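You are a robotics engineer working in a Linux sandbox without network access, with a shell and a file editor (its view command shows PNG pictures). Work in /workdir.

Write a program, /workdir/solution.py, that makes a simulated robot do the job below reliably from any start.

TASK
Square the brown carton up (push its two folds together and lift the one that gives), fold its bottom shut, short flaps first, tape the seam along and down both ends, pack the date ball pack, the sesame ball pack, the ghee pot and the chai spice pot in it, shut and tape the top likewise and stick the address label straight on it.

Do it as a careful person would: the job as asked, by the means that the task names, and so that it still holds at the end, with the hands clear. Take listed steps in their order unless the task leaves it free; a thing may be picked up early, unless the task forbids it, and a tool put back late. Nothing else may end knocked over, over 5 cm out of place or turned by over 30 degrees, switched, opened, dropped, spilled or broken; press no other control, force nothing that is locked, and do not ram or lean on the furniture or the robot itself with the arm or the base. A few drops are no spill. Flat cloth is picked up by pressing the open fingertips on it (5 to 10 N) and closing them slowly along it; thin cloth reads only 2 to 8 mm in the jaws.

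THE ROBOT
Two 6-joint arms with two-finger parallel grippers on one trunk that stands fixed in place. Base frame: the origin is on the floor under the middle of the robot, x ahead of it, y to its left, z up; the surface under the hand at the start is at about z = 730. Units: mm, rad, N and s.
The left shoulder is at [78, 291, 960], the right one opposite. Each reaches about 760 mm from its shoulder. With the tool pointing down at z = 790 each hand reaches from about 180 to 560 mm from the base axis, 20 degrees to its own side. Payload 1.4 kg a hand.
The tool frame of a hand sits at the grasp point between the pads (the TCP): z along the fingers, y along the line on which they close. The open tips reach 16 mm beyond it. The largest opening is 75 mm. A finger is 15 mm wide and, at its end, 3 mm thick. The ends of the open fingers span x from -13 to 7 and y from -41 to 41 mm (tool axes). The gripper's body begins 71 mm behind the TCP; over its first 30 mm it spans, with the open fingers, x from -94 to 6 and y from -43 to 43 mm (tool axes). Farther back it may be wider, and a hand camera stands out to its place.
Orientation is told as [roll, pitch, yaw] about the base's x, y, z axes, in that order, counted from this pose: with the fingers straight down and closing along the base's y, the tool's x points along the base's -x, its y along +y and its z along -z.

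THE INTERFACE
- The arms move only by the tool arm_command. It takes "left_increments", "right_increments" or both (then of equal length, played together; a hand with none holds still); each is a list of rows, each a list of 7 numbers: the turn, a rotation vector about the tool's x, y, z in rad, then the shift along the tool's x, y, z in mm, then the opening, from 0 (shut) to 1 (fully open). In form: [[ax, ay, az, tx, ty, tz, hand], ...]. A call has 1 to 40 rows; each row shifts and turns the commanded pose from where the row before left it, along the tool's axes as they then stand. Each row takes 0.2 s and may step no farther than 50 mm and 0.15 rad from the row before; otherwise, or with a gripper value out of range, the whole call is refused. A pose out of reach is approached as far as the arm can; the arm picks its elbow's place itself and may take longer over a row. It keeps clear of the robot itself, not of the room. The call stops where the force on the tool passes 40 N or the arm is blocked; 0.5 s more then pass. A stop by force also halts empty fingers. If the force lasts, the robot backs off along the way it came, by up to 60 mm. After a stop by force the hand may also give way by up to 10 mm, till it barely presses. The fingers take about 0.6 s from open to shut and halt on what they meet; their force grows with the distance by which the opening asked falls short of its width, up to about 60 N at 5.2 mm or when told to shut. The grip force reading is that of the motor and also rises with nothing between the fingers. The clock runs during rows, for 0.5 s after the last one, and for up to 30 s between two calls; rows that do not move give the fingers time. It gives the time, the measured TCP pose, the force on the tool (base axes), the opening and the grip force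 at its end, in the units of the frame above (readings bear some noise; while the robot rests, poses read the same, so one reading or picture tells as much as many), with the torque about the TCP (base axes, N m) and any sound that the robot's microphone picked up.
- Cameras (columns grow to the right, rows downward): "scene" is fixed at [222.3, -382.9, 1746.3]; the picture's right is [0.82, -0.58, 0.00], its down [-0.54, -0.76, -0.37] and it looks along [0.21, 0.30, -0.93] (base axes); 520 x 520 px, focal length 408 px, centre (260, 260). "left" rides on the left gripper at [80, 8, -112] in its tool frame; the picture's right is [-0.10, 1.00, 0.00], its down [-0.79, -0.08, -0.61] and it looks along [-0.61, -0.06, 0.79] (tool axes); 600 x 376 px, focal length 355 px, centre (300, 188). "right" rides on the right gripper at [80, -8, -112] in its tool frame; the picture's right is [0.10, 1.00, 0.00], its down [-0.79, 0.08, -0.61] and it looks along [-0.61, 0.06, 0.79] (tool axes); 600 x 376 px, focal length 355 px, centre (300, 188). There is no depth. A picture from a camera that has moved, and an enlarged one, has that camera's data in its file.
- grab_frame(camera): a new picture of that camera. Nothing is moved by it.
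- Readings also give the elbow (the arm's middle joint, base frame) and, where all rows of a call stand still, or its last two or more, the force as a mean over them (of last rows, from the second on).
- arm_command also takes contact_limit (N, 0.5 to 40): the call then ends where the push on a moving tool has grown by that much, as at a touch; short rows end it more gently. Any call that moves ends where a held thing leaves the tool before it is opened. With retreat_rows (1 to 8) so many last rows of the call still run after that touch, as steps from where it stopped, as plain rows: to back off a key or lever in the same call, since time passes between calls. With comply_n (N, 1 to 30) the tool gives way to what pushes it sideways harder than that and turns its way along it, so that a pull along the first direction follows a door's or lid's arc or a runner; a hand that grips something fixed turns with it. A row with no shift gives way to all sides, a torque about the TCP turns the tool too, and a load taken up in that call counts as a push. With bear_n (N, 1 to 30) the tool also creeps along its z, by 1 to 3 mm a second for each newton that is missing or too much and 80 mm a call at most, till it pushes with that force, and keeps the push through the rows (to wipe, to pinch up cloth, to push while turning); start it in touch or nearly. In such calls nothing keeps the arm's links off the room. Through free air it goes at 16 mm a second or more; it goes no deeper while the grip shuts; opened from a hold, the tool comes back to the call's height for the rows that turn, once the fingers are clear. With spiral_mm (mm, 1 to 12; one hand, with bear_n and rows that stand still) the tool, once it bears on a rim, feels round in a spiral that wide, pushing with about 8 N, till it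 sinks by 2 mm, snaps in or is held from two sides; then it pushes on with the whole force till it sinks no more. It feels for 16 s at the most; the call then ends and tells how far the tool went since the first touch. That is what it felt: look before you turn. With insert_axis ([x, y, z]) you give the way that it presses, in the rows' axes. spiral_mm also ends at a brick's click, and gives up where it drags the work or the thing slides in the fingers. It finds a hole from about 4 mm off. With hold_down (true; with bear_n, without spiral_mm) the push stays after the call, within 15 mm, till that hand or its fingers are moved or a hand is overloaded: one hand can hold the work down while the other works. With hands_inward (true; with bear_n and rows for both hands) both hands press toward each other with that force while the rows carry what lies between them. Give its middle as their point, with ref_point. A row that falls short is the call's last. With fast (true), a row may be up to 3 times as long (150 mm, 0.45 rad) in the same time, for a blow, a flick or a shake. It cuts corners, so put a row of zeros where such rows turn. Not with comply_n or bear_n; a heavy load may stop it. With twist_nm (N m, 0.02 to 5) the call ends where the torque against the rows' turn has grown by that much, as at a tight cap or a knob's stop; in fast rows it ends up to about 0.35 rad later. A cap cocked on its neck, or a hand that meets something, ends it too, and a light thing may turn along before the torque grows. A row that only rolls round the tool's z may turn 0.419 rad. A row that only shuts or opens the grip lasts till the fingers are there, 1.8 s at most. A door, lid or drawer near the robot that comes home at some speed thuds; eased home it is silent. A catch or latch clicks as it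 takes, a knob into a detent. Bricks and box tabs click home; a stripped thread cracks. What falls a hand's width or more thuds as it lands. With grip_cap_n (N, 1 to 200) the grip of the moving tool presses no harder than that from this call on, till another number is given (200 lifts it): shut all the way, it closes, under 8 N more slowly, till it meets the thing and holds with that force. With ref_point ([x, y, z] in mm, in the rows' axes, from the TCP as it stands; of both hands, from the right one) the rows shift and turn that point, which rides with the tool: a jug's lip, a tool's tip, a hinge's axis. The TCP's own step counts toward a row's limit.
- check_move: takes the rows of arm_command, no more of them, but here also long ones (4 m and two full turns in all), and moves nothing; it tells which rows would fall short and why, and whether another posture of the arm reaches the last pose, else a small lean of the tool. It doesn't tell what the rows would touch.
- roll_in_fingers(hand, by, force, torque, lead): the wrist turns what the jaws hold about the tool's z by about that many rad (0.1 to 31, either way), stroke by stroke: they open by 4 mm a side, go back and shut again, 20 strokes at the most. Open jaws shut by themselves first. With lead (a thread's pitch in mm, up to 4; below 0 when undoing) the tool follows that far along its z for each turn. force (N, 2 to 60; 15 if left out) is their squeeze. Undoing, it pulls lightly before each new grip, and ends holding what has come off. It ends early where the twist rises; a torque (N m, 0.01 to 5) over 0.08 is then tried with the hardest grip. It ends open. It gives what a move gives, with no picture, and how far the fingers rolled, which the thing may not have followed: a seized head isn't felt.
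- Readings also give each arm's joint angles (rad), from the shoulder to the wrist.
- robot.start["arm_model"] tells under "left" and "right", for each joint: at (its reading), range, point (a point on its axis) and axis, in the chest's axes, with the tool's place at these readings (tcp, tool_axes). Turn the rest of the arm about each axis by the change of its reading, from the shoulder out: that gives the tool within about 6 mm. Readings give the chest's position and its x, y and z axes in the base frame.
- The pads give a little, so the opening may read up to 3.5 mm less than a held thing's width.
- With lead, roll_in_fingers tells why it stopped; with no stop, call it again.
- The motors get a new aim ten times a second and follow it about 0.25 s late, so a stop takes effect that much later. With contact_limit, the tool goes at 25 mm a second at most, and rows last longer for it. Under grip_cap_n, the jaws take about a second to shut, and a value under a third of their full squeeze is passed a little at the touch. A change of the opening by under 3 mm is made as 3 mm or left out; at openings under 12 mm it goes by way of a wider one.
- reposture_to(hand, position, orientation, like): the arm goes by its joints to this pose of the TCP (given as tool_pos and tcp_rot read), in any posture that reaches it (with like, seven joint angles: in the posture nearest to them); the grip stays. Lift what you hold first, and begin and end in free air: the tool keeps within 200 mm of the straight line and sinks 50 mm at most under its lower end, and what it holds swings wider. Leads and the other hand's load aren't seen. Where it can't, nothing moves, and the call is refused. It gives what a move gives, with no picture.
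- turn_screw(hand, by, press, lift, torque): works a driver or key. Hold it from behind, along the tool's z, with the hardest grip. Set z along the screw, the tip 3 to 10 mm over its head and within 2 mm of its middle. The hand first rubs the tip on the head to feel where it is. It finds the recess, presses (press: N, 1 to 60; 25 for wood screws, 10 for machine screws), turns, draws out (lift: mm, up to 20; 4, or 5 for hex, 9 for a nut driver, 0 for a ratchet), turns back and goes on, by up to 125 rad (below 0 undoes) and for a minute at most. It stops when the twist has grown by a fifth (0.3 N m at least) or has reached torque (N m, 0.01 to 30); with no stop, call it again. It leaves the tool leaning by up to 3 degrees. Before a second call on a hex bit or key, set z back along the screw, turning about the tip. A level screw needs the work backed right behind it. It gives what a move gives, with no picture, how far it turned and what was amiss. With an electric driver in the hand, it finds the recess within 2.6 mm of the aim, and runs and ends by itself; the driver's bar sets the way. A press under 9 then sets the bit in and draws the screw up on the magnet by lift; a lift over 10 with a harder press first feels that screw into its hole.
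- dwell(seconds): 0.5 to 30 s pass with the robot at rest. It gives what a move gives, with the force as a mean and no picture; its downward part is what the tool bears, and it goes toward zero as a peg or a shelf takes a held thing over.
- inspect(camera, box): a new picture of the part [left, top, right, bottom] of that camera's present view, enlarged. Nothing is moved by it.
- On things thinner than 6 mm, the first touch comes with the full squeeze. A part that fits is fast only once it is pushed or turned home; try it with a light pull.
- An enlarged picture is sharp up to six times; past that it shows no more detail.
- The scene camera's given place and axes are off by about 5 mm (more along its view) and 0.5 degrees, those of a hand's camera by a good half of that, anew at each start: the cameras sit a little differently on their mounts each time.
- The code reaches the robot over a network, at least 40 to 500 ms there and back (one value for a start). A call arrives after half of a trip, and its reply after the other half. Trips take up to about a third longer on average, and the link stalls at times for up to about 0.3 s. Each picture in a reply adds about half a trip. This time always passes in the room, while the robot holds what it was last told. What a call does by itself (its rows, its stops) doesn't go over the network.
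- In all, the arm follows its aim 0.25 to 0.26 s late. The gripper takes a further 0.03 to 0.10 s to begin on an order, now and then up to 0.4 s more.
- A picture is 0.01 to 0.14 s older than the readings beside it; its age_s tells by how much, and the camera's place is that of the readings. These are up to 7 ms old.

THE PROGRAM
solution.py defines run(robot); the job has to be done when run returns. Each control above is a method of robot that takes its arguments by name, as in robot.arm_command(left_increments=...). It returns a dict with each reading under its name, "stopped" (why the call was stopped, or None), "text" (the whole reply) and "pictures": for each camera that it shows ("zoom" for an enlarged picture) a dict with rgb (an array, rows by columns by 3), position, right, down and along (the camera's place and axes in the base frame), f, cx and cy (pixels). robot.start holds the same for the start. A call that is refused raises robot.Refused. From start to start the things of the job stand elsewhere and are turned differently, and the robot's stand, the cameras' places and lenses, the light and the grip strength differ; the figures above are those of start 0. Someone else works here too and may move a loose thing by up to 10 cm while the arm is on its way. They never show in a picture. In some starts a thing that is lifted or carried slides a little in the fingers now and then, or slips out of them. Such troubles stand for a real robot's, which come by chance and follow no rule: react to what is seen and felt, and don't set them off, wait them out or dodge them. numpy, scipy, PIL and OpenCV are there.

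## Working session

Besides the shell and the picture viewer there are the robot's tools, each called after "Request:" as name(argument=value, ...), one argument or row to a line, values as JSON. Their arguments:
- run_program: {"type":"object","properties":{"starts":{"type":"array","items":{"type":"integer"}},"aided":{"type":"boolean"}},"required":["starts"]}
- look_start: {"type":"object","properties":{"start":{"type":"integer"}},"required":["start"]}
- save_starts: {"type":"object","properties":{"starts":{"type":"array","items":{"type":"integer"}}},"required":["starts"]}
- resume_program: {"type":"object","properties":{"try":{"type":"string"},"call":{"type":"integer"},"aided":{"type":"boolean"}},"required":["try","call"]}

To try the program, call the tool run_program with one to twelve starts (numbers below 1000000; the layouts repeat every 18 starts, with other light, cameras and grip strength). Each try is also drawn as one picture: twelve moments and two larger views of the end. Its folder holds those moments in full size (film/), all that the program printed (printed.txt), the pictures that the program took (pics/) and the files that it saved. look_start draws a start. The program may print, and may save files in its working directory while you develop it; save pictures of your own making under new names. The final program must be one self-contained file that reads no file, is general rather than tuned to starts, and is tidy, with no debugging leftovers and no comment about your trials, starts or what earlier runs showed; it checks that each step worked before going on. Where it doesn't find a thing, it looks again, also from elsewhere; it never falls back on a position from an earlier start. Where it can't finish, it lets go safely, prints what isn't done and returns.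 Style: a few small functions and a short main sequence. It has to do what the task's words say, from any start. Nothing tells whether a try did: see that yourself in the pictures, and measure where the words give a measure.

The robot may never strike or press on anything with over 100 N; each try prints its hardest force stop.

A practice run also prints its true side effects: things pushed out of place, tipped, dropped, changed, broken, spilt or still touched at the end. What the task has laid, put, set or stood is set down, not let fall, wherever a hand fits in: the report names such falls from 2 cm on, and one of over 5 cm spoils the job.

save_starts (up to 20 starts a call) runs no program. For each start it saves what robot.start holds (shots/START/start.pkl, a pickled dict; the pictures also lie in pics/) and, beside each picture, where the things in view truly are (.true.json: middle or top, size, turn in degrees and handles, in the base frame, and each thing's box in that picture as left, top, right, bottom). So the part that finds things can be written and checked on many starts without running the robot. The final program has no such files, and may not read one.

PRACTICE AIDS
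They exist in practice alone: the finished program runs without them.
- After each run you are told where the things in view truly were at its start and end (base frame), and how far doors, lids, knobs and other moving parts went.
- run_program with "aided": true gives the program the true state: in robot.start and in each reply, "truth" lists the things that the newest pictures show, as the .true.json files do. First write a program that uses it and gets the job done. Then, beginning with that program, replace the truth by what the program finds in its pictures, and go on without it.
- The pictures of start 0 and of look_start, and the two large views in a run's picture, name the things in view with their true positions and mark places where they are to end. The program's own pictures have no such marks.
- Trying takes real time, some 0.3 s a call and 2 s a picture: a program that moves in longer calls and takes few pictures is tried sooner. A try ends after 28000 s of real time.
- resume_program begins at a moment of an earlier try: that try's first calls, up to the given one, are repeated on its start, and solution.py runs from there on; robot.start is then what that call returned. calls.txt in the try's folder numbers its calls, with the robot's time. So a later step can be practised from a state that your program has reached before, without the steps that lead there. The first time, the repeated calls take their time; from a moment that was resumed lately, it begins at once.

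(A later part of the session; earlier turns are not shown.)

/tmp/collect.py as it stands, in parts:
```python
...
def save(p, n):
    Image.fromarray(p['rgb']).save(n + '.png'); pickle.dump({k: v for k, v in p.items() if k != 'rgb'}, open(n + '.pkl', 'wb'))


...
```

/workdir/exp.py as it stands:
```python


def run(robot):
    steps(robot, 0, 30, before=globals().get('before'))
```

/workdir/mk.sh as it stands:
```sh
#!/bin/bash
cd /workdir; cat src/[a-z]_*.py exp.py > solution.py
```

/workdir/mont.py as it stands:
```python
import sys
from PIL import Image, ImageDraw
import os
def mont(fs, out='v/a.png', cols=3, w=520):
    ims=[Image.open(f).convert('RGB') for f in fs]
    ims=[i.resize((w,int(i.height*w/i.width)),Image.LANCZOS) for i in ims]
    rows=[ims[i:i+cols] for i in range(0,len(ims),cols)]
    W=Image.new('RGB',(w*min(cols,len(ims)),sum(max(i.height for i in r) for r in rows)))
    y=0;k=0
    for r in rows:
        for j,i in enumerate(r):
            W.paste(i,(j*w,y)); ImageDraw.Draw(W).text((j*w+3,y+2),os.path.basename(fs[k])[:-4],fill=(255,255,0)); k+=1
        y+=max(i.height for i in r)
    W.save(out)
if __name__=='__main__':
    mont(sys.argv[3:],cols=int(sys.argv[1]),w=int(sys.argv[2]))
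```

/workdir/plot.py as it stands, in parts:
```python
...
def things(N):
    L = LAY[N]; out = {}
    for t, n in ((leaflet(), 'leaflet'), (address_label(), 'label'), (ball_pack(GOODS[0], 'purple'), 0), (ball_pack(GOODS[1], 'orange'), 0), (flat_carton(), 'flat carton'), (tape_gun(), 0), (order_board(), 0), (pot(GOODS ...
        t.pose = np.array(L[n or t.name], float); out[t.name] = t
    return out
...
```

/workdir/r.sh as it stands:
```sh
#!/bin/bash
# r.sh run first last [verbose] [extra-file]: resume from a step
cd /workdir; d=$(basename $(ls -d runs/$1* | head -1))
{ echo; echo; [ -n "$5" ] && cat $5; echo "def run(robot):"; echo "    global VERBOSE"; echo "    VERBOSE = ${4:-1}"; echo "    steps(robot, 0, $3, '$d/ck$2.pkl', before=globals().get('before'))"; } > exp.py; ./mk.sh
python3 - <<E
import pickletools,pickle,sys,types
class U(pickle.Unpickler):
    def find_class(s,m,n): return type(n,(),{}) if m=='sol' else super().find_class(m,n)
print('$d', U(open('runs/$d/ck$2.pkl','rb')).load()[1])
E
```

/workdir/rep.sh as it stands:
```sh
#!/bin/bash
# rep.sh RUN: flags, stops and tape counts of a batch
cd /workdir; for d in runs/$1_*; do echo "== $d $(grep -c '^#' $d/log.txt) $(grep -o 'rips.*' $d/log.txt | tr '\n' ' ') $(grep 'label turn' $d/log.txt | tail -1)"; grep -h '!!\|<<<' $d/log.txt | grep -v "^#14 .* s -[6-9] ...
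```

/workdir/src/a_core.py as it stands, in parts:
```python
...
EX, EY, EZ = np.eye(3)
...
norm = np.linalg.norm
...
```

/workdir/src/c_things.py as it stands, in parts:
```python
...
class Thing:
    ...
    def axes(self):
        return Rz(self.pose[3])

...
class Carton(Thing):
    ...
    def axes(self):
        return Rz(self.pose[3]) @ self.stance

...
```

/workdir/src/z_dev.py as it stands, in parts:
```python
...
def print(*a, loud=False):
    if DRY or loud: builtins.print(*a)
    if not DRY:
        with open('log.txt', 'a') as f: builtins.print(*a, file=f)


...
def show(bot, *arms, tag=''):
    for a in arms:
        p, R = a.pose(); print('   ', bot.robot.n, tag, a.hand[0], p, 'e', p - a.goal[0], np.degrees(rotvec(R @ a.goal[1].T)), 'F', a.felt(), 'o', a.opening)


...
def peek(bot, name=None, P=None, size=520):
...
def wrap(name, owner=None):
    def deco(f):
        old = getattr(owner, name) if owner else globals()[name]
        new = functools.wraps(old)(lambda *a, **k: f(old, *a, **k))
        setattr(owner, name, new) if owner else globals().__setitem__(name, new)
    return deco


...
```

```bash
cd /workdir && ./rep.sh 109 5; tail -22 runs/109_start282/log.txt | cut -c1-200; cat src/j_label.py
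```

```text
== runs/109_start271 22 rips 17 snaps 1 rips 17 snaps 1    label turn -0.4
== runs/109_start273 22 rips 17 snaps 1 rips 17 snaps 1    label turn 0.4
#2 square the carton up @107 m 0.03r[ 235 -205  945] s -21r[ 260 -469  748] g 25 <<<
#6 crease the left short flap @210 m 0.17 s -14l[ 292 -218  787] g 19 <<<
#11 turn the carton over @556 m 0.06 s -6r[ 528 -275  893] g 22 <<<
#12 pack the date ball pack @618 m 0.17 s -8l[ 343 -208  786] g 19 <<<
  !! 1235 right : row 1 (row 1: the arm can't take that pose from this posture; short by 0.0 mm and 0.07 rad)
== runs/109_start275 11 rips 2 snaps 1  
#10 tape the bottom @402 m 0.02r[ 323 -204  906] s 7 g 22 <<< rips 2 snaps 1
== runs/109_start277 22 rips 19 snaps 1 rips 17 snaps 1    label turn 0.0
#11 turn the carton over @563 m 0.11 s -13r[ 586 -136  815] g 21 <<<
== runs/109_start278 22 rips 17 snaps 1 rips 17 snaps 1    label turn 1.7
#9 fold the bottom shut @288 m 0.13 s -9r[ 515 -160  854] g 17 <<<
  !! 877 heard: thud
  !! 877 stopped in row 6 (right hand): the held thing left the tool; 
== runs/109_start280 22 rips 17 snaps 1 rips 17 snaps 1    label turn 0.0
#9 fold the bottom shut @280 m 0.08 s -9r[ 513 -166  854] g 16 <<<
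== runs/109_start282 22 rips 17 snaps 1 rips 15 snaps 1    label turn -1.7
#9 fold the bottom shut @263 m 0.07 s -8r[ 522 -156  854] g 16 <<<
  !! drift 969 right [-3.  -3.8  3.8 -0.6 -0.4 -5.4]
  !! drift 1034 left [ 2.6 -2.1  2.  -0.4  0.5  6. ]
  !! drift 1066 left [ 2.6 -1.8  2.6 -0.4  0.1  4.7]
  !! drift 1066 right [-0.8 -4.3  5.7 -0.8 -0.4  0.9]
== runs/109_start283 22 rips 17 snaps 1 rips 16 snaps 1    label turn -0.4
#9 fold the bottom shut @308 m 0.12 s -7r[ 513 -166  854] g 16 <<<
#11 turn the carton over @546 m 0.00r[ 573 -199  815] s 8 g 23 <<<
== runs/109_start285 22 rips 19 snaps 1 rips 16 snaps 1    label turn -1.2
#9 fold the bottom shut @310 m 0.08 s -6r[ 513 -164  854] g 17 <<<
#11 turn the carton over @547 m 0.10 s -6r[ 573 -167  893] g 20 <<<
  !! 681 stopped in row 1 (left hand): the arm was blocked (hand on something outside); 
  !! 705 stopped in row 2 (left hand): the arm was blocked (hand on something outside); 
== runs/109_start286 22 rips 17 snaps 1 rips 17 snaps 1    label turn -1.3
  !! drift 588 left [ 2.7 -1.   0.3 -0.3  2.5  5. ]
  !! drift 590 left [ 2.7 -1.   0.3 -0.3  2.5  5. ]
  !! drift 610 left [ 2.7 -1.   0.  -0.   2.1  5.7]
  !! drift 610 left [ 2.7 -1.   0.  -0.   2.1  5.7]
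  !! drift 685 left [ 1.9  0.2 -0.4  0.6 -0.3  5. ]
== runs/109_start287 22 rips 17 snaps 1 rips 17 snaps 1    label turn -0.4
       chai  [ 15 -37  12] y6 t0
  see 998 carton sure 1.8 [446 -91 782 139] moved [-1  4  0  0]
  T 998  c[441 -93 782] d[2 4 0] r[0 0 1] w87.5 up[90 ? ? 90] dn[? ? ? ?]
       date  [ 28  31 -25] y1 t0
       sesam [ 25 -34 -26] y4 t0
       ghee  [15 31 15] y36 t0
       chai  [ 13 -36  12] y6 t0
  see 1003 label sure 2.3 [722  40 805  13] moved [2 0 0 0] true-seen [-6 -3  0] -1
  !! drift 1034 left [ 2.6 -2.1  2.  -0.4  0.5  6. ]
  !! drift 1066 left [ 2.6 -1.8  2.6 -0.4  0.1  4.7]
  !! drift 1066 right [-0.8 -4.3  5.7 -0.8 -0.4  0.9]
  see 1067 carton sure 1.8 [ 384 -130  782  146] moved [-62 -40   0   7]
  see 1068 label  sure 2.6 [443 -49 836 144] moved [43 55  0 -2]
  label turn -2.5
#20 stick the label on @996 t2067 cpu 14 m 0.17 s 8 g 22 
  !! drift 1069 left [ 2.6 -1.8  2.6 -0.4  0.1  4.7]
  !! drift 1069 right [-0.8 -4.3  5.7 -0.8 -0.4  0.9]
  see 1070 carton sure 1.9 [ 384 -130  782  146] moved [0 0 0 0]
  see 1071 label  sure 2.6 [443 -49 836 145] moved [42 55  0 -2]
  label turn -1.7
#21 get the label straight @1069 t2067 cpu 1 m 9.00 s 999 g 999 
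END 22 @ 1072


# ---------------------------------------------------------------- the label

PINCHED = 13                 # how far the fingertips reach onto the label's end
LABEL_SIDE = -31             # from the seam to the label's middle


def label_turn(way, pitch, skew, roll):
    """Tool axes for holding a label that runs this way and slopes down by `pitch`; it bends only about its width."""
    return Rz(way) @ Ry(pitch) @ Rz(skew) @ Ry(-90) @ Rz(roll) @ DOWN


def plan_label(bot, label):
    carton, left, plans = bot.carton, bot.left, []
    seam, boxes = -carton.axes[:, 0], bot.boxes()
    end, far = label.centre + (PINCHED - 57) * label.axes[:, 0], carton.at(-52, LABEL_SIDE, HALF_HEIGHT)
    for pitch, skew, roll in zip(*grid((8, 16, 24, 32), range(-60, 16, 15), (90, -90))):
        R = label_turn(label.pose[3], pitch, skew, roll)
        take = [dict(p=end - d * R[:, 2] + h * EZ, R=R, grip=.36, boxes=boxes) for d, h in ((40, 6), (15, 0), (0, 0))]
        R = label_turn(heading(seam), 30, skew, roll)
        lay = [dict(p=far - (114 - PINCHED) * arc(slope, seam, -EZ) + h * EZ, R=R, grip=0, boxes=boxes)
               for slope, h in ((38, 22), (38, 0), (28, 0), (17, 0), (6, 0))]
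        cost = pitch / 12 + sum(risk(left.margin(w['p'], w['R']), left.slack(**w)) for w in (take[0], take[-1], lay[0], lay[-1]))
        plans.append((cost, take, lay))
    return min(plans, key=lambda plan: plan[0])[1:]


def dab(bot, spots):
    """Press the label on with the right fingertips, spot by spot; wiping would drag the carton along."""
    carton, right = bot.carton, bot.right
    right.use(TIP)
    ways = [dict(p=carton.at(x, LABEL_SIDE + y, HALF_HEIGHT + 1 + h), force=-f * EZ, bear=EZ * (f > 0), grip=0,
                 boxes=bot.boxes(), others=bot.other(right)) for x, y in spots for h, f in ((14, 0), (0, 8))]
    orient(right, ways, steady=30)
    bot.travel(right, ways[0]['p'] + 20 * EZ, ways[0]['R'], 0)
    for above, on in zip(ways[::2], ways[1::2]):
        if right.force.any():
            bot.go(right, 6, p=right.goal[0] + 14 * EZ, force=0)
        bot.follow({right: [above]})
        bot.go(right, 5, **on)


def stick_label(bot):
    bring(bot, bot.station, loose=2)
    left, label, chosen = bot.left, bot.things['label'], {}
    label.solids = label.solids[:1]
    left.use(TIP)

    def plan():
        take, chosen['lay'] = plan_label(bot, label)
        return {left: take}
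    take, lay = approach(bot, label, plan)[left], chosen['lay']
    bot.follow({left: take[1:]}, 1.5)
    bot.go(left, grip=0)
    bot.move({left: [dict(p=take[-1]['p'] + h * EZ - d * label.axes[:, 0]) for d, h in ((3, 20), (12, 50), (25, 95))]}, 5)
    left.held = np.array([(*(TIP + (d * label.axes @ Ry(10)[:, 0]) @ take[0]['R']), 30) for d in (30, 60, 85)])
    bot.start({left: lay})
    left.empty()
    bot.follow({left: lay[1:]}, 2, 5)
    dab(bot, [(-42, 0), (-10, 0)])
    bot.go(left, p=left.goal[0] + 6 * EZ, grip=12 / 75)
    bot.follow({left: [dict(p=left.goal[0] - d * left.goal[1][:, 2]) for d in (15, 30, 45)]}, 3, 4)
    bot.park(left)
    back_off(bot, bot.right, by=20)
    dab(bot, [(20, 0), (46, 24), (46, -24), (0, -24), (-42, -24), (-42, 24), (0, 24)])
    back_off(bot, bot.right)
    find_label(bot)


def find_label(bot):
    """The turn of the label on the carton."""
    bot.park()
    carton = locate(bot, bot.carton)
    label = Thing('label on the carton', 0, [box((0, 0, 0), (114, 76, 1))], [(rectangle(0 * EZ, 57 * EX, 38 * EY), 'white')])
    label.pose = np.append(carton.at(0, LABEL_SIDE, HALF_HEIGHT), carton.pose[3])
    return locate(bot, label, reach=40).pose[3] - carton.pose[3]


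def check_label(bot):
    if abs(find_label(bot)) > 8:
        raise Failed('it is crooked')
```

View /workdir/runs/109_start282/film.png

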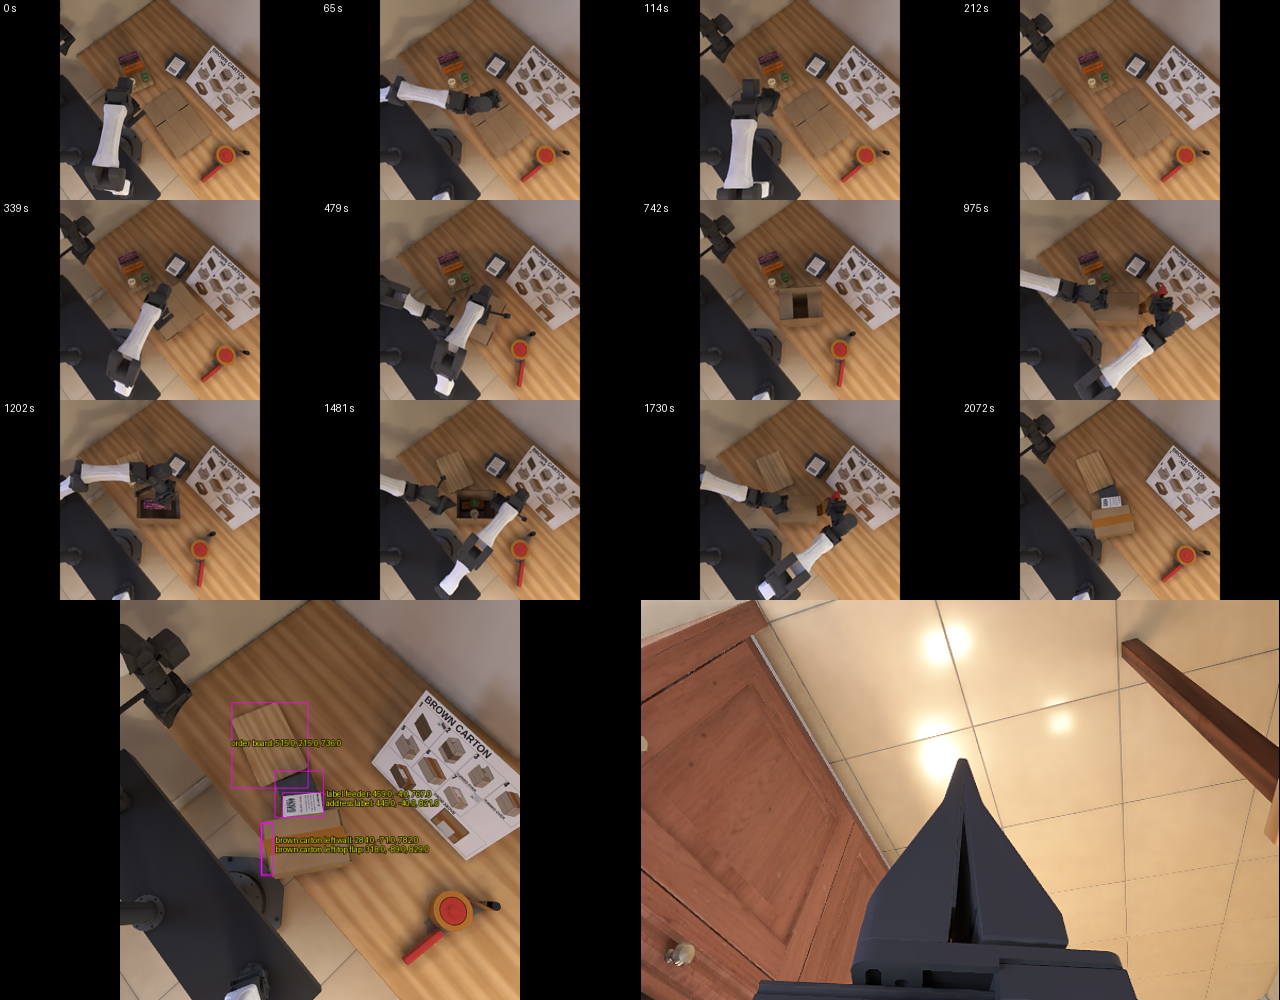

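```bash
cd /workdir; grep -n "def address_label" -A8 src/c_things.py; grep -h "see .* label sure" runs/10[0-9]*/log.txt | grep -o "true-seen.*" | tr '\n' ' '; tail -22 runs/109_start275/log.txt | cut -c1-200; ls runs/109_start282/pics | tail -12; python3 mont.py 2 780 runs/109_start282/fit1003.jpg runs/109_start283/$(ls runs/109_start283 | grep '^fit' | sort -V | tail -5 | head -1) runs/109_start275/f514.png runs/109_start275/film/07*.png
```

```text
137:def address_label():
138-    """It lies on its feeder, and its end toward -x overhangs."""
139-    feeder, label = box((30.5, 0, -39), (109, 118, 72)), box((0, 0, -1), (114, 76, 2))
140-    return Thing('label', TABLE + 75, [feeder, label], solid_faces([feeder], 'slate') + [(rectangle(0 * EZ, 57 * EX, 38 * EY), 'white')], 45)
141-
142-
143-def leaflet():
144-    up, back = Ry(30)[:, 2], Ry(30)[:, 0]
145-    return Thing('leaflet', TABLE, [box(152 * up + 10 * back, (20, 420, 304), Ry(30))], [(rectangle(152 * up, 210 * EY, 152 * up), 'white')], 15)
true-seen [8 0 0] -0 true-seen [-1 -2  0] -0 true-seen [-9 -4  0] -0 true-seen [-2 -4  0] 0 true-seen [-2 -4  0] 0 true-seen [ 2 -4  0] -2 true-seen [-10   0   0] -0 true-seen [  0 -12   0] -1 true-seen [  0 -11   0] -0 true-seen [  0 -11   0] -0 true-seen [ 1 -4  0] -1 true-seen [ 3 -8  0] -1 true-seen [ 4 -8  0] -1 true-seen [5 3 0] 0 true-seen [  3 -11   0] -0 true-seen [  3 -11   0] -0 true-seen [ 2 -1  0] -1 true-seen [ 1 -1  0] -1 true-seen [ 3 -2  0] 0 true-seen [ 4 -2  0] 0 true-seen [ 16 -10   0] -0 true-seen [ -3 -13   0] 0 true-seen [ -3 -12   0] -0 true-seen [8 0 0] -0 true-seen [ 0 -1  0] 0 true-seen [ 2 -4  0] -2 true-seen [-10  -2   0] -0 true-seen [ 16 -10   0] -0 true-seen [ -3 -11   0] 0 true-seen [-11   3   0] -0 true-seen [-3  0  0] -1 true-seen [8 8 0] -1 true-seen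 [  0 -11   0] -0 true-seen [  0 -10   0] 0 true-seen [4 2 0] -0 true-seen [ 9 -2  0] -0 true-seen [ 8 -2  0] 0 true-seen [-12   9   0] -0 true-seen [-6  8  0] -0 true-seen [-6  9  0] -0 true-seen [-6  6  0] -1 true-seen [1 1 0] 0 true-seen [ 18 -12   0] 0 true-seen [ 2 -6  0] 0 true-seen [ 3 -6  0] 0 true-seen [ 2 -4  0] -2 true-seen [-8 -3  0] -0 true-seen [-8 -3  0] -0 true-seen [  6 -12   0] 1 true-seen [ 2 -7  0] 0 true-seen [ 2 -6  0] 0 true-seen [-12 -27   0] 0 true-seen [-4 -9  0] -0 true-seen [-3 -7  0] -0 true-seen [ 7 -3  0] 1 true-seen [-2  0  0] 0 true-seen [-2  0  0] -0 true-seen [-12  -4   0] -1 true-seen [-9  0  0] -0 true-seen [-9  0  0] -1 true-seen [  4 -10   0] -1 true-seen [-1 -3  0] -1 true-seen [-1 -3  0] -1 true-seen [-12  12   0] 0 true-seen [-2  0  0] -0 true-seen [-2  1  0] -0 true-seen [ -5 -14   0] 1 true-seen [-5 -5  0] -0 true-seen [17  7  0] 0 true-seen [-8 -4  0] -1 true-seen [ 1 -4  0] 0 true-seen [ 0 -4  0] -0 true-seen [ 0 -4  0] -0 true-seen [ -5 -14   0] 1 true-seen [-4 -4  0] -0 true-seen [-4 -3  0] -0 true-seen [17  7  0] 0 true-seen [-8 -4  0] -0 true-seen [-7 -4  0] -1 true-seen [-4 -1  0] -1 true-seen [0 0 0] -0 true-seen [-1  0  0] 0 true-seen [ 8 -5  0] 0 true-seen [-1 -1  0] 0 true-seen [-2  0  0] 0 true-seen [18 13  0] -0 true-seen [  6 -12   0] 0 true-seen [  5 -11   0] 0 true-seen [  3 -16   0] -0 true-seen [  2 -16   0] 0 true-seen [2 5 0] -1 true-seen [-9 -1  0] -0 true-seen [ -4 -13   0] -0 true-seen [-2 -6  0] 0 true-seen [-2 -5  0] -0 true-seen [15  6  0] 1 true-seen [6 3 0] 0 true-seen [6 4 0] 0 true-seen [-16  12   0] -1 true-seen [-5  3  0] 0 true-seen [-5  4  0] 0 true-seen [ 4 -2  0] 0 true-seen [ 4 -4  0] -0 true-seen [ 4 -4  0] -0 true-seen [-3 -8  0] -1 true-seen [-3  0  0] -0 true-seen [ -2 -11   0] -2 true-seen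 [-6 -9  0] -1 true-seen [-6 -9  0] -0 true-seen [-6  0  0] 0 true-seen [2 0 0] 0 true-seen [2 0 0] 0 true-seen [-14 -10   0] 1 true-seen [ 0 -4  0] -0 true-seen [ 0 -4  0] 0 true-seen [-9 -5  0] -2 true-seen [-5 -3  0] -0 true-seen [-6 -3  0] -1 true-seen [12  4  0] 2 true-seen [ 4 -2  0] 0 true-seen [ 5 -2  0] 1 true-seen [3 4 0] 0 true-seen [7 2 0] 0 true-seen [7 2 0] -0 true-seen [2 8 0] 0 true-seen [-1  0  0] 0 true-seen [0 1 0] -1 true-seen [ 5 10  0] -1 true-seen [ 5 -1  0] -1 true-seen [ 5 -2  0] -0   T 558  c[ 627 -541  856] d[-424  182    0] r[ 0  0 74] w89.7 up[87 93 51 51] dn[0 ? ? -0]
  see 562 carton sure 0.6 [623  78 856 157] moved [172 192   0  21] NOT FOUND
  T 562  c[ 627 -541  855] d[-424  182   -1] r[ 1  0 74] w89.7 up[87 93 ? 51] dn[? ? ? -0]
  FAILED #10 @562 the carton is not to be seen ['tape_seam:1701', 'bring:1367', 'locate:946']
    562  l [301.2 327.2 970.7] e [-2.5  1.6  0.7] [-0.4  0.2 -0.2] F [ 0.3 -0.  -0.1] o 0.0
    562  r [ 501.9 -126.2  959.4] e [ 2.1 -1.9 -0.1] [ 0.2  0.5 -0.7] F [ 0.5  0.3 -0.7] o 74.8
  T 563 f562 c[ 627 -541  855] d[-424  182   -1] r[ 1  0 74] w89.7 up[87 93 ? 51] dn[? ? ? -0]
Trouble while trying to tape the bottom: the carton is not to be seen
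  see 569 carton sure 0.7 [416   2 856 155] moved [-36 116   0  19] NOT FOUND
  see 570 carton sure 0.6 [297  -6 856 102] moved [-154  108    0  -33] NOT FOUND
  see 573 carton sure 0.7 [614 -66 856 100] moved [163  48   0 -35] NOT FOUND
  see 576 carton sure 0.7 [634 -65 856 104] moved [182  49   0 -32] NOT FOUND
  T 576  c[ 627 -541  856] d[-424  182    0] r[ 0  0 74] w89.7 up[87 93 51 51] dn[? ? ? -0]
  see 580 carton sure 0.6 [630 -66 856 103] moved [179  48   0 -32] NOT FOUND
  T 580  c[ 627 -548  856] d[-429  187    0] r[ 0  0 77] w89.7 up[87 93 51 51] dn[0 ? ? -1]
  see 583 carton sure 0.8 [643 -78 856 107] moved [192  36   0 -28] NOT FOUND
  T 583  c[ 627 -548  856] d[-429  187    0] r[ 0  0 77] w89.7 up[87 93 51 51] dn[0 ? ? -1]
  see 587 carton sure 0.9 [656   2 856  97] moved [205 116   0 -38] NOT FOUND
  FAILED #10 @587 the carton is not to be seen ['tape_seam:1701', 'bring:1367', 'locate:946']
    587  l [302.3 326.6 970.1] e [-1.4  1.   0.1] [-0.3  0.1 -0.2] F [ 0.2 -0.   0.2] o 0.0
    587  r [ 316.1 -198.5 1029.7] e [ 1.6 -0.5  1.4] [-0.3  0.7 -0.4] F [-3.2  0.7  2. ] o 74.8
#10 tape the bottom @402 t1381 cpu 81 m 0.02r[ 323 -204  906] s 7 g 22 <<< rips 2 snaps 1
918_zoom.json
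918_zoom.png
919_zoom.json
919_zoom.png
923_zoom.json
923_zoom.png
924_right.json
924_right.png
935_zoom.json
935_zoom.png
936_left.json
936_left.png
```

View /workdir/v/a.png

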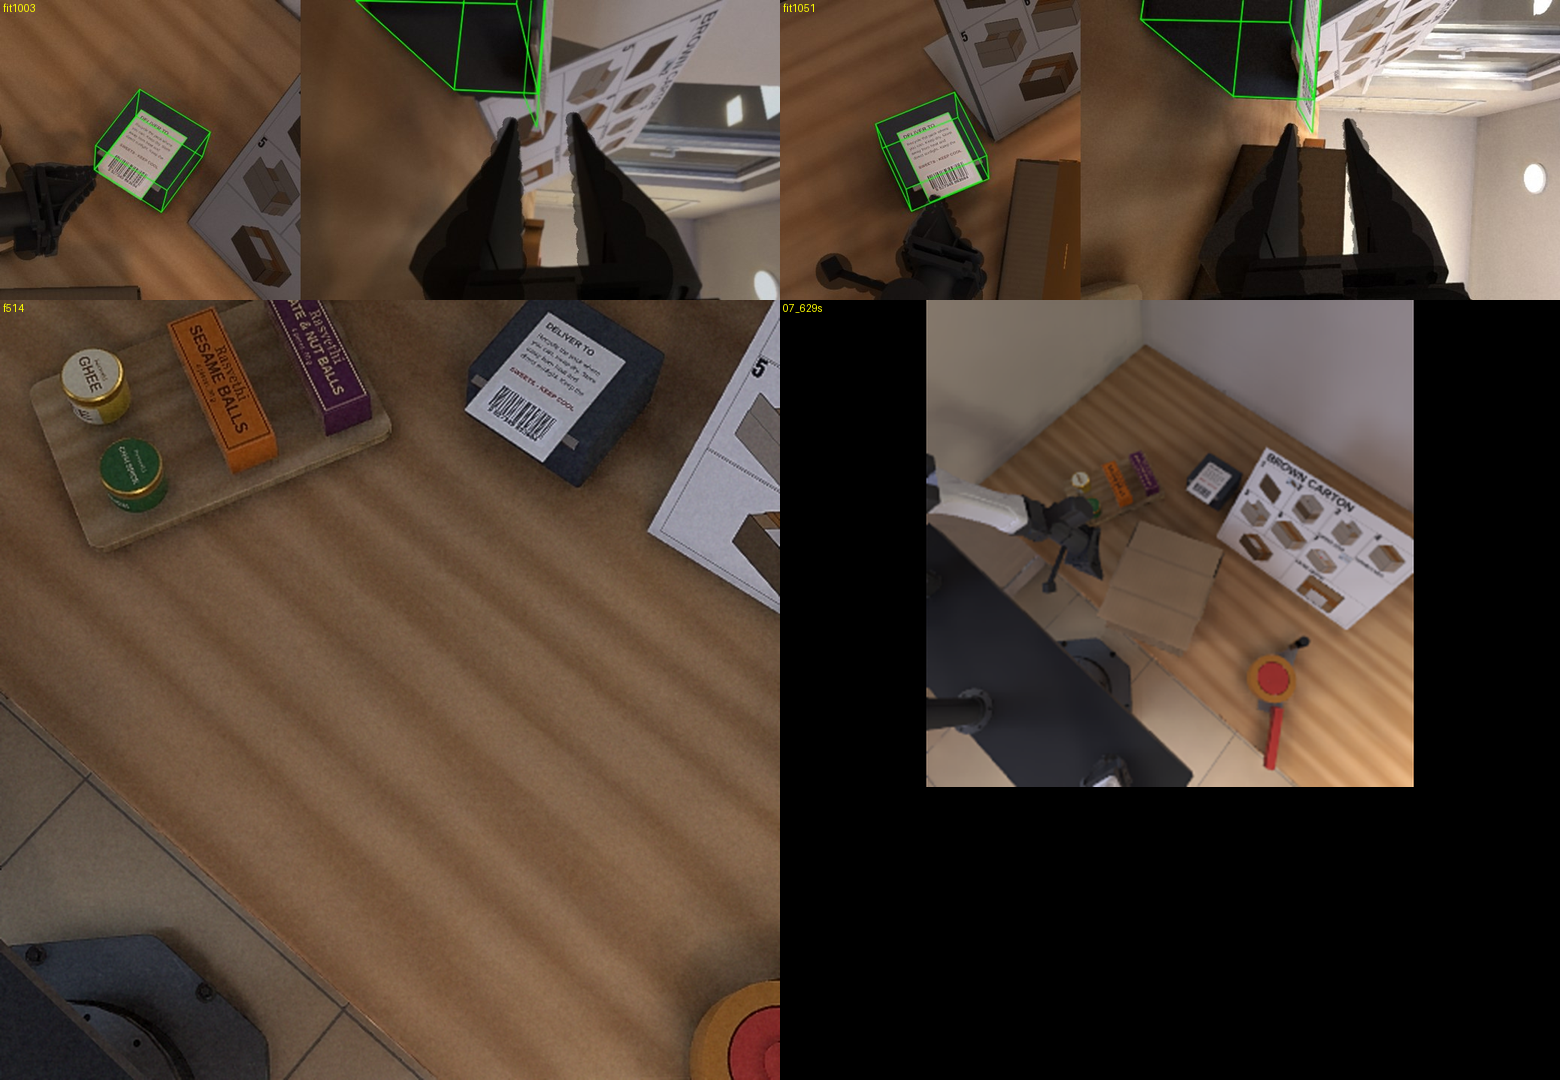

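```bash
cd /workdir && grep -n "#9" runs/109_start275/log.txt; awk '/^#9/{f=1} f' runs/109_start275/log.txt | head -18 | cut -c1-200; awk '$1>=420 && $1<=514 && $3==1' runs/109_start275/blk.txt | head -20; cat > x_lab.py <<'E'
MOST_TRIES = 1
@wrap('move', Bot)
def _(old, bot, plans, *a, **k):
    r = old(bot, plans, *a, **k); a = bot.left
    if a in plans and bot.robot.n < 1030 and a.grip < .4:
        show(bot, a)
        if a.grip == 0 and norm(a.goal[0] - bot.things['label'].centre) < 330: peek(bot, f'l{bot.robot.n}', a.goal[0] + 30 * bot.things['label'].axes[:, 0] - 30 * EZ, 330); print('     ', [(t['name'], t['centre'], t['yaw']) for t in bot.robot.truth if 'label' in t['name']])
    if bot.robot.n > 1035: raise Halt
    return r
E
./r.sh 109_start282 20 20 1 x_lab.py
```

```text
64:#9 fold the bottom shut @271 t926 cpu 32 m 0.13 s -4r[ 512 -166  854] g 15 
#9 fold the bottom shut @271 t926 cpu 32 m 0.13 s -4r[ 512 -166  854] g 15 
  T 402 s9 c[ 447 -116  856] d[-1  2  0] r[ 0  0 -1] w87.7 up[89 ? ? ?] dn[0 ? ? ?]
  see 403 carton sure 1.8 [ 448 -114  856  136] moved [0 0 0 0]
  T 403  c[ 447 -116  856] d[-1  2  0] r[ 0  0 -1] w87.7 up[89 ? ? ?] dn[0 ? ? ?]
  see 408 tape g sure 2.8 [ 405 -484  759   24] moved [ 0  0  0 -1]
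  grip 414 22.0 tilt 14 az 24 yaw -156 e [-0.   0.1 -0.4]
  see 421 carton sure 1.5 [ 452 -114  856  136] moved [4 0 0 0]
  T 421  c[ 448 -115  856] d[2 3 0] r[0 0 0] w87.7 up[89 93 53 51] dn[0 ? ? ?]
  tape  R123,-10 R114,-47 S220,-1
  FAILED #10 @514 the tape was not heard to run all the way ['tape_seam:1744']
    514  l [303.3 326.6 969.2] e [-0.4  0.9 -0.8] [-0.3 -0.1 -0. ] F [0.1 0.  0.9] o 0.0
    514  r [ -30.8 -524.6  969.7] e [ 0.9  2.6 -0.3] [ 0.  -0.1 -0.7] F [-0.3  0.1  0.5] o 51.7
Trouble while trying to tape the bottom: the tape was not heard to run all the way
  see 520 carton sure 0.7 [416   4 856 153] moved [-35 118   0  17] NOT FOUND
  see 521 carton sure 0.7 [260 -14 856 118] moved [-192  100    0  -17] NOT FOUND
  see 525 carton sure 0.6 [ 476 -162  856  101] moved [ 24 -48   0 -35] NOT FOUND
  see 528 carton sure 0.8 [654 -58 856  93] moved [203  56   0 -42] NOT FOUND
  T 528  c[ 627 -541  856] d[-424  182    0] r[ 0  0 74] w89.7 up[87 93 51 51] dn[0 ? ? -0]
426 l 1 0 -0.001 0.098 0.051 0.138 -0.006 0.004 -39.0 40.0 -73.0
434 r 1 0 0.031 -0.039 0.012 0.04 -0.131 0.112 -31.0 34.0 15.0
435 r 1 0 0.032 -0.046 0.0 0.048 -0.141 0.112 -33.0 34.0 23.0
436 r 1 0 0.03 -0.046 -0.008 0.055 -0.151 0.104 -33.0 35.0 25.0
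437 r 1 0 0.03 -0.045 -0.005 0.048 -0.155 0.106 -34.0 35.0 25.0
438 r 1 0 0.03 -0.049 0.005 0.033 -0.153 0.113 -35.0 35.0 25.0
459 l 1 0 0.001 0.089 0.032 0.016 0.186 -0.052 -4.0 28.0 -68.0
479 r 1 0 -0.002 -0.025 0.004 -0.005 0.099 -0.116 8.0 -20.0 16.0
483 r 1 0 -0.008 -0.021 0.009 -0.002 0.107 -0.117 10.0 -23.0 12.0
484 r 1 0 -0.015 -0.032 0.008 -0.01 0.103 -0.114 12.0 -24.0 17.0
485 r 1 0 -0.015 -0.029 0.009 -0.03 0.104 -0.126 13.0 -23.0 19.0
486 r 1 0 -0.016 -0.03 0.005 -0.033 0.102 -0.13 13.0 -23.0 21.0
487 r 1 0 -0.017 -0.021 0.01 -0.038 0.095 -0.133 14.0 -22.0 17.0
488 r 1 0 -0.015 -0.032 -0.003 -0.026 0.104 -0.136 14.0 -22.0 24.0
489 r 1 0 -0.015 -0.031 -0.0 -0.038 0.105 -0.14 14.0 -22.0 25.0
490 r 1 0 -0.015 -0.016 0.005 -0.025 0.104 -0.133 13.0 -23.0 15.0
491 r 1 0 -0.013 -0.018 0.006 -0.011 0.105 -0.129 12.0 -23.0 13.0
492 r 1 0 -0.011 -0.018 0.007 -0.012 0.107 -0.124 12.0 -24.0 13.0
503 r 1 0 -0.461 0.267 0.03 0.08 -0.236 1.462 -46.0 -115.0 -76.0
109_start282 996
```

View /workdir/runs/109_start275/film.png

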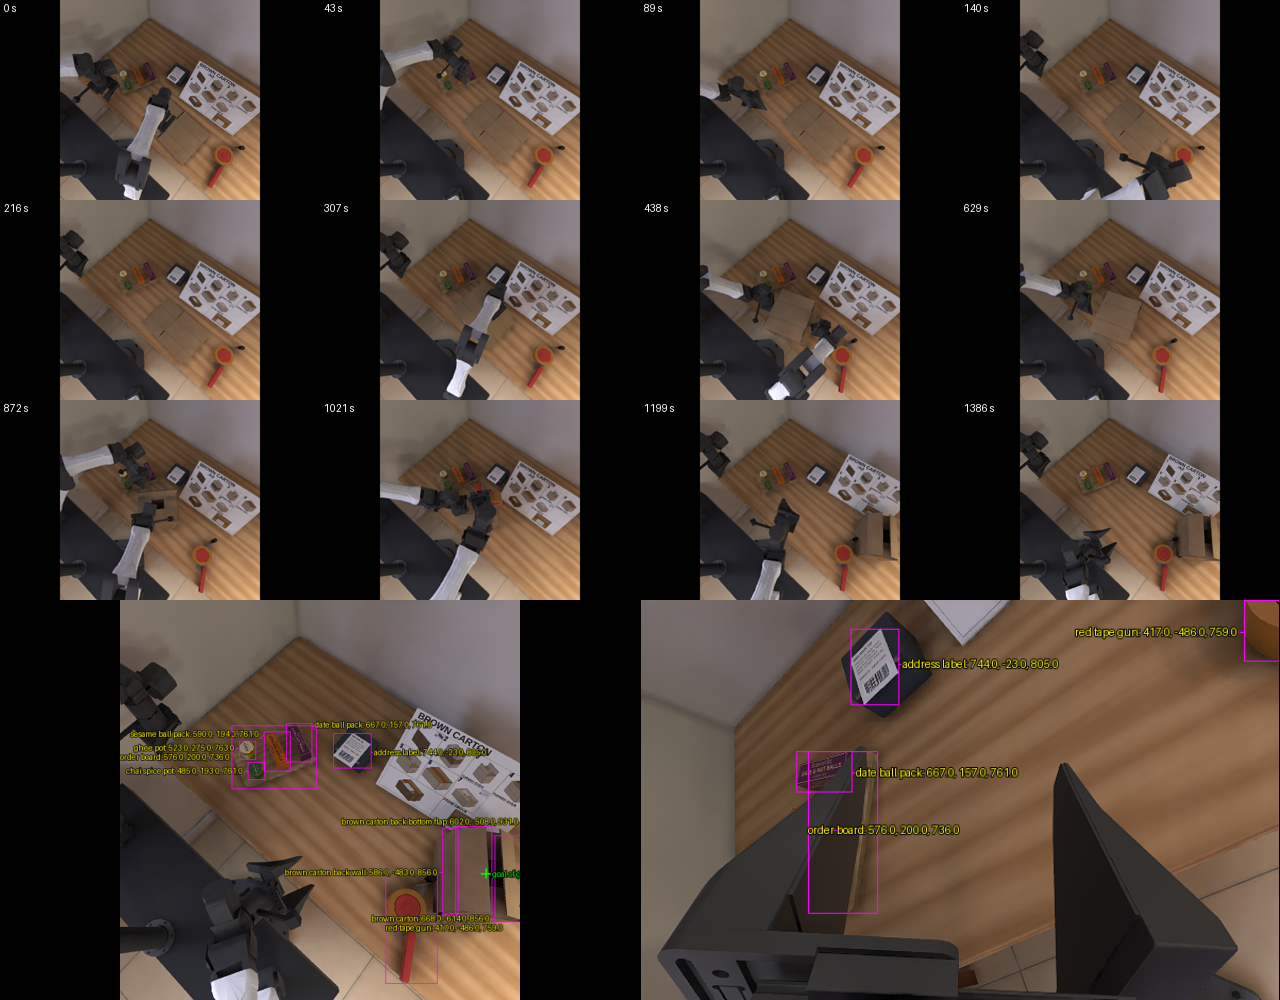

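Request:
resume_program(
  try="109_start282",
  call=996,
  aided=true,
)

```text
start 282: the program ran to its end; ended at 1979 s after 40 calls; force stops 0; side effects: post label is still touched; picture: runs/110_start282/film.png
truly, at the start (base frame, mm): date ball pack middle [545.0, 310.0, 761.0], turned -17.0 degrees; brown carton inside top [459.0, -127.0, 808.0], turned -97.0 degrees; sesame ball pack middle [520.0, 229.0, 761.0], turned -17.0 degrees; ghee pot middle [448.0, 152.0, 763.0], turned -17.0 degrees; chai spice pot middle [534.0, 125.0, 761.0], turned -17.0 degrees; address label middle [716.0, 37.0, 805.0], turned -78.0 degrees; brown carton left bottom flap middle [423.0, -87.0, 738.0], turned to 0.0 degrees (shut 90.0, open 0.0); brown carton front bottom flap middle [415.0, -121.0, 732.0], turned to 0.0 degrees (shut 90.0, open 0.0); brown carton back bottom flap middle [396.0, -270.0, 741.0], turned to 0.0 degrees (shut 90.0, open 0.0); brown carton left wall middle [507.0, -97.0, 738.0], turned to 2.0 degrees (shut 90.0, open 0.0); brown carton back wall middle [484.0, -281.0, 741.0], turned to 178.0 degrees (shut 90.0, open 0.0); brown carton left top flap middle [591.0, -108.0, 738.0], turned to 0.0 degrees (shut 90.0, open 0.0); brown carton front top flap middle [591.0, -143.0, 732.0], turned to 0.0 degrees (shut 90.0, open 0.0); order board middle [515.0, 215.0, 736.0], turned -17.0 degrees
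truly, at the end (base frame, mm): brown carton middle [412.0, -74.0, 782.0], turned -34.0 degrees; address label middle [463.0, -55.0, 827.0], turned -122.0 degrees; label feeder middle [452.0, -14.0, 767.0], turned -112.0 degrees; brown carton front top flap middle [390.0, -106.0, 833.0], turned to 90.3 degrees (shut 90.0, open 0.0); brown carton right top flap middle [432.0, -182.0, 825.0], turned to 96.6 degrees (shut 90.0, open 0.0); brown carton right wall middle [464.0, -202.0, 782.0], turned to 87.5 degrees (shut 90.0, open 0.0); brown carton left top flap middle [311.0, -97.0, 829.0], turned to 90.0 degrees (shut 90.0, open 0.0); brown carton back top flap middle [353.0, -174.0, 833.0], turned to 90.1 degrees (shut 90.0, open 0.0); brown carton left wall middle [279.0, -78.0, 782.0], turned to 87.5 degrees (shut 90.0, open 0.0); brown carton back wall middle [331.0, -205.0, 782.0], turned to 92.5 degrees (shut 90.0, open 0.0); order board middle [515.0, 215.0, 736.0], turned -17.0 degrees; carton leaflet middle [810.0, -276.0, 863.0], turned -92.0 degrees
truly, parts that move: brown carton left bottom flap turns from 90 (shut) to 0 (open) degrees: 0 at the start, 0 to 114.4 on the way, 89.7 at the end; brown carton front bottom flap turns from 90 (shut) to 0 (open) degrees: 0 at the start, -3.1 to 90.6 on the way, 90 at the end; brown carton back bottom flap turns from 90 (shut) to 0 (open) degrees: 0 at the start, -2.3 to 90.3 on the way, 90 at the end; brown carton left wall turns from 90 (shut) to 0 (open) degrees: 2 at the start, 2 to 135 on the way, 87.5 at the end; brown carton back wall turns from 90 (shut) to 0 (open) degrees: 178 at the start, 45 to 178 on the way, 92.5 at the end; brown carton left top flap turns from 90 (shut) to 0 (open) degrees: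 0 at the start, 0 to 98 on the way, 90 at the end; brown carton front top flap turns from 90 (shut) to 0 (open) degrees: 0 at the start, -0.5 to 90.3 on the way, 90.3 at the end; brown carton back top flap turns from 90 (shut) to 0 (open) degrees: 0 at the start, -2.2 to 90.4 on the way, 90.1 at the end
```

```bash
cd /workdir; d=$(ls -d runs/110*); grep -v "^       [a-z]\|^  T" $d/log.txt | cut -c1-190 | tail -30; python3 mont.py 4 400 $(ls $d/l1*.png | head -8)
```

```text
    1000  l [645.   52.1 815.5] e [0.4 0.2 0.6] [ 0.2  0.1 -0.3] F [-3.8  1.8  0.8] o 27.0
    1001  l [644.8  51.2 815.5] e [ 0.2 -0.7  0.5] [-0.  -0.3  0. ] F [-3.5  1.5  0.5] o 27.0
  see 1003 label sure 2.3 [722  40 805  13] moved [2 0 0 0] true-seen [-6 -3  0] -1
    1004  l [645.3  51.9 815.3] e [-0.7 -0.1  0.4] [-0.  -0.2 -0.2] F [-2.3  1.4  0.3] o 27.0
    1005  l [667.4  37.8 808.3] e [ 0.4 -0.8  1.8] [-0.1 -0.5 -0.3] F [-4.6  2.2  0.5] o 27.0
    1006  l [666.8  36.8 807.6] e [-0.2 -1.8  1.1] [-0.2 -0.3 -0.1] F [-4.2  2.   0.4] o 27.0
    1007  l [667.2  37.9 805.3] e [ 0.2 -0.7 -1.2] [0.1 0.3 0. ] F [-5.8  2.5  1. ] o 27.0
    1008  l [679.1  30.7 806.8] e [-0.4  0.1  1.8] [-0.2 -0.2 -0.1] F [-4.4  2.1  0.5] o 27.0
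    1009  l [679.   31.  802.9] e [-0.6  0.4 -2.1] [-0.1  0.  -0.1] F [-3.9  2.   0.4] o 27.0
    1010  l [678.9  30.6 801.9] e [-0.6  0.1 -3.1] [0.1 0.3 0.3] F [-3.5  1.5  0.5] o 27.0
    1011  l [679.7  31.4 803.2] e [ 0.1  0.8 -1.8] [0.1 0.2 0.3] F [-3.6  1.4  0.6] o 27.0
    1012  l [680.9  31.4 809.1] e [1.3 0.8 4.1] [ 0.  -0.7  0.2] F [-3.2  1.1  0.1] o 3.1
      [('address label', [716.0, 37.0, 805.0], -78.0), ('label feeder', [741.0, 43.0, 767.0], -78.0)]
    1014  l [643.1  44.  815.5] e [-12.   19.  -84.5] [ 5.  11.6  1.1] F [-17.9   5.8  12. ] o 5.0
      [('address label', [679.0, 48.0, 810.0], -81.0), ('label feeder', [704.0, 52.0, 768.0], -81.0)]
    1016  l [455.2  -6.4 873.2] e [  9.8  43.1 -47. ] [9.4 7.5 8.9] F [  0.5 -11.    2.9] o 2.7
      [('address label', [487.0, -22.0, 850.0], -120.0), ('label feeder', [483.0, -17.0, 799.0], -116.0)]
    1018  l [441.  -57.  920.4] e [-4.4 -7.5  0.2] [-1.2 -0.1 -1.8] F [-0.9 -3.7  3.7] o 0.0
      [('address label', [461.0, -83.0, 901.0], -126.0), ('label feeder', [452.0, -14.0, 767.0], -112.0)]
    1020  l [436.2 -68.  953.8] e [ -9.1 -18.5  33.6] [-5.2 -5.2 -5.5] F [ 0.9 -2.2 -0.5] o 0.1
      [('address label', [463.0, -86.0, 925.0], -127.0), ('label feeder', [452.0, -14.0, 767.0], -112.0)]
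    1022  l [437.  -69.  935.7] e [ -8.3 -19.5  37.5] [-5.5 -5.8 -5.6] F [ 0.8 -2.1 -0.8] o 0.1
      [('address label', [465.0, -87.0, 907.0], -127.0), ('label feeder', [452.0, -14.0, 767.0], -112.0)]
    1024  l [444.4 -56.1 911.2] e [-0.9 -6.6 13. ] [-2.  -2.3 -1.9] F [ 1.  -2.4 -1.5] o 0.1
      [('address label', [471.0, -72.0, 880.0], -124.0), ('label feeder', [452.0, -14.0, 767.0], -112.0)]
    1026  l [443.4 -51.4 900.3] e [-1.9 -1.9  2.2] [-0.2 -0.4 -0.5] F [ 0.9 -2.  -1. ] o 0.1
      [('address label', [471.0, -66.0, 870.0], -122.0), ('label feeder', [452.0, -14.0, 767.0], -112.0)]
    1028  l [445.6 -48.5 898.6] e [0.3 1.  0.5] [-0.1  0.2  0.1] F [ 1.3 -3.  -1.5] o 0.1
      [('address label', [472.0, -63.0, 867.0], -122.0), ('label feeder', [452.0, -14.0, 767.0], -112.0)]
#20 stick the label on @996 t1978 cpu 7 m 0.17 s 8 g 28 
```

View /workdir/v/a.png

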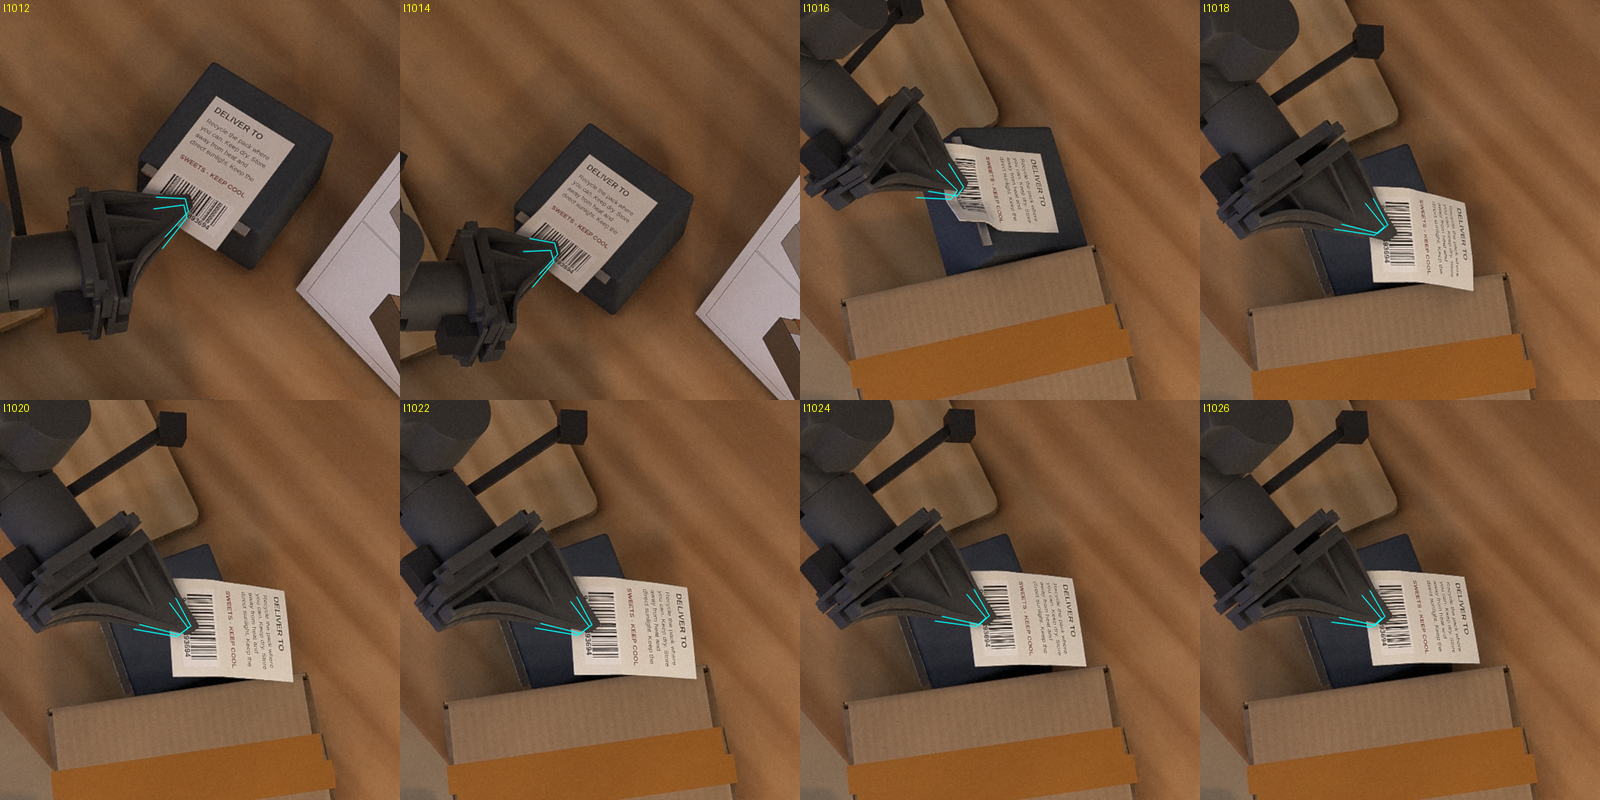

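```bash
cd /workdir && cat > exp.py <<'E'


def run(robot):
    s = robot.start
    print(s['left_tool_pos'], s['left_tcp_rot'], s['left_opening'], s['right_tool_pos'], loud=True)
    for cam in ('left', 'right'):
        Image.fromarray(robot.grab_frame(camera=cam)['pictures'][cam]['rgb']).save(cam + '.png')
    Image.fromarray(robot.inspect(camera='scene', box=[180, 190, 380, 390])['pictures']['zoom']['rgb']).save('zoom.png')
E
./mk.sh; sed -n 420,440p runs/109_start275/calls.txt | tr '\n' ';'
```

```text
420 957.9 s inspect;421 958.4 s grab_frame;422 961.8 s arm_command;423 963.6 s arm_command;424 966.0 s arm_command;425 968.0 s arm_command;426 969.5 s arm_command;427 978.5 s arm_command;428 979.6 s arm_command;429 980.8 s arm_command;430 981.9 s arm_command;431 983.0 s arm_command;432 985.2 s arm_command;433 987.2 s arm_command;434 989.5 s arm_command;435 991.4 s arm_command;436 992.5 s arm_command;437 993.6 s arm_command;438 995.5 s arm_command;439 998.6 s arm_command;440 999.7 s arm_command;
```

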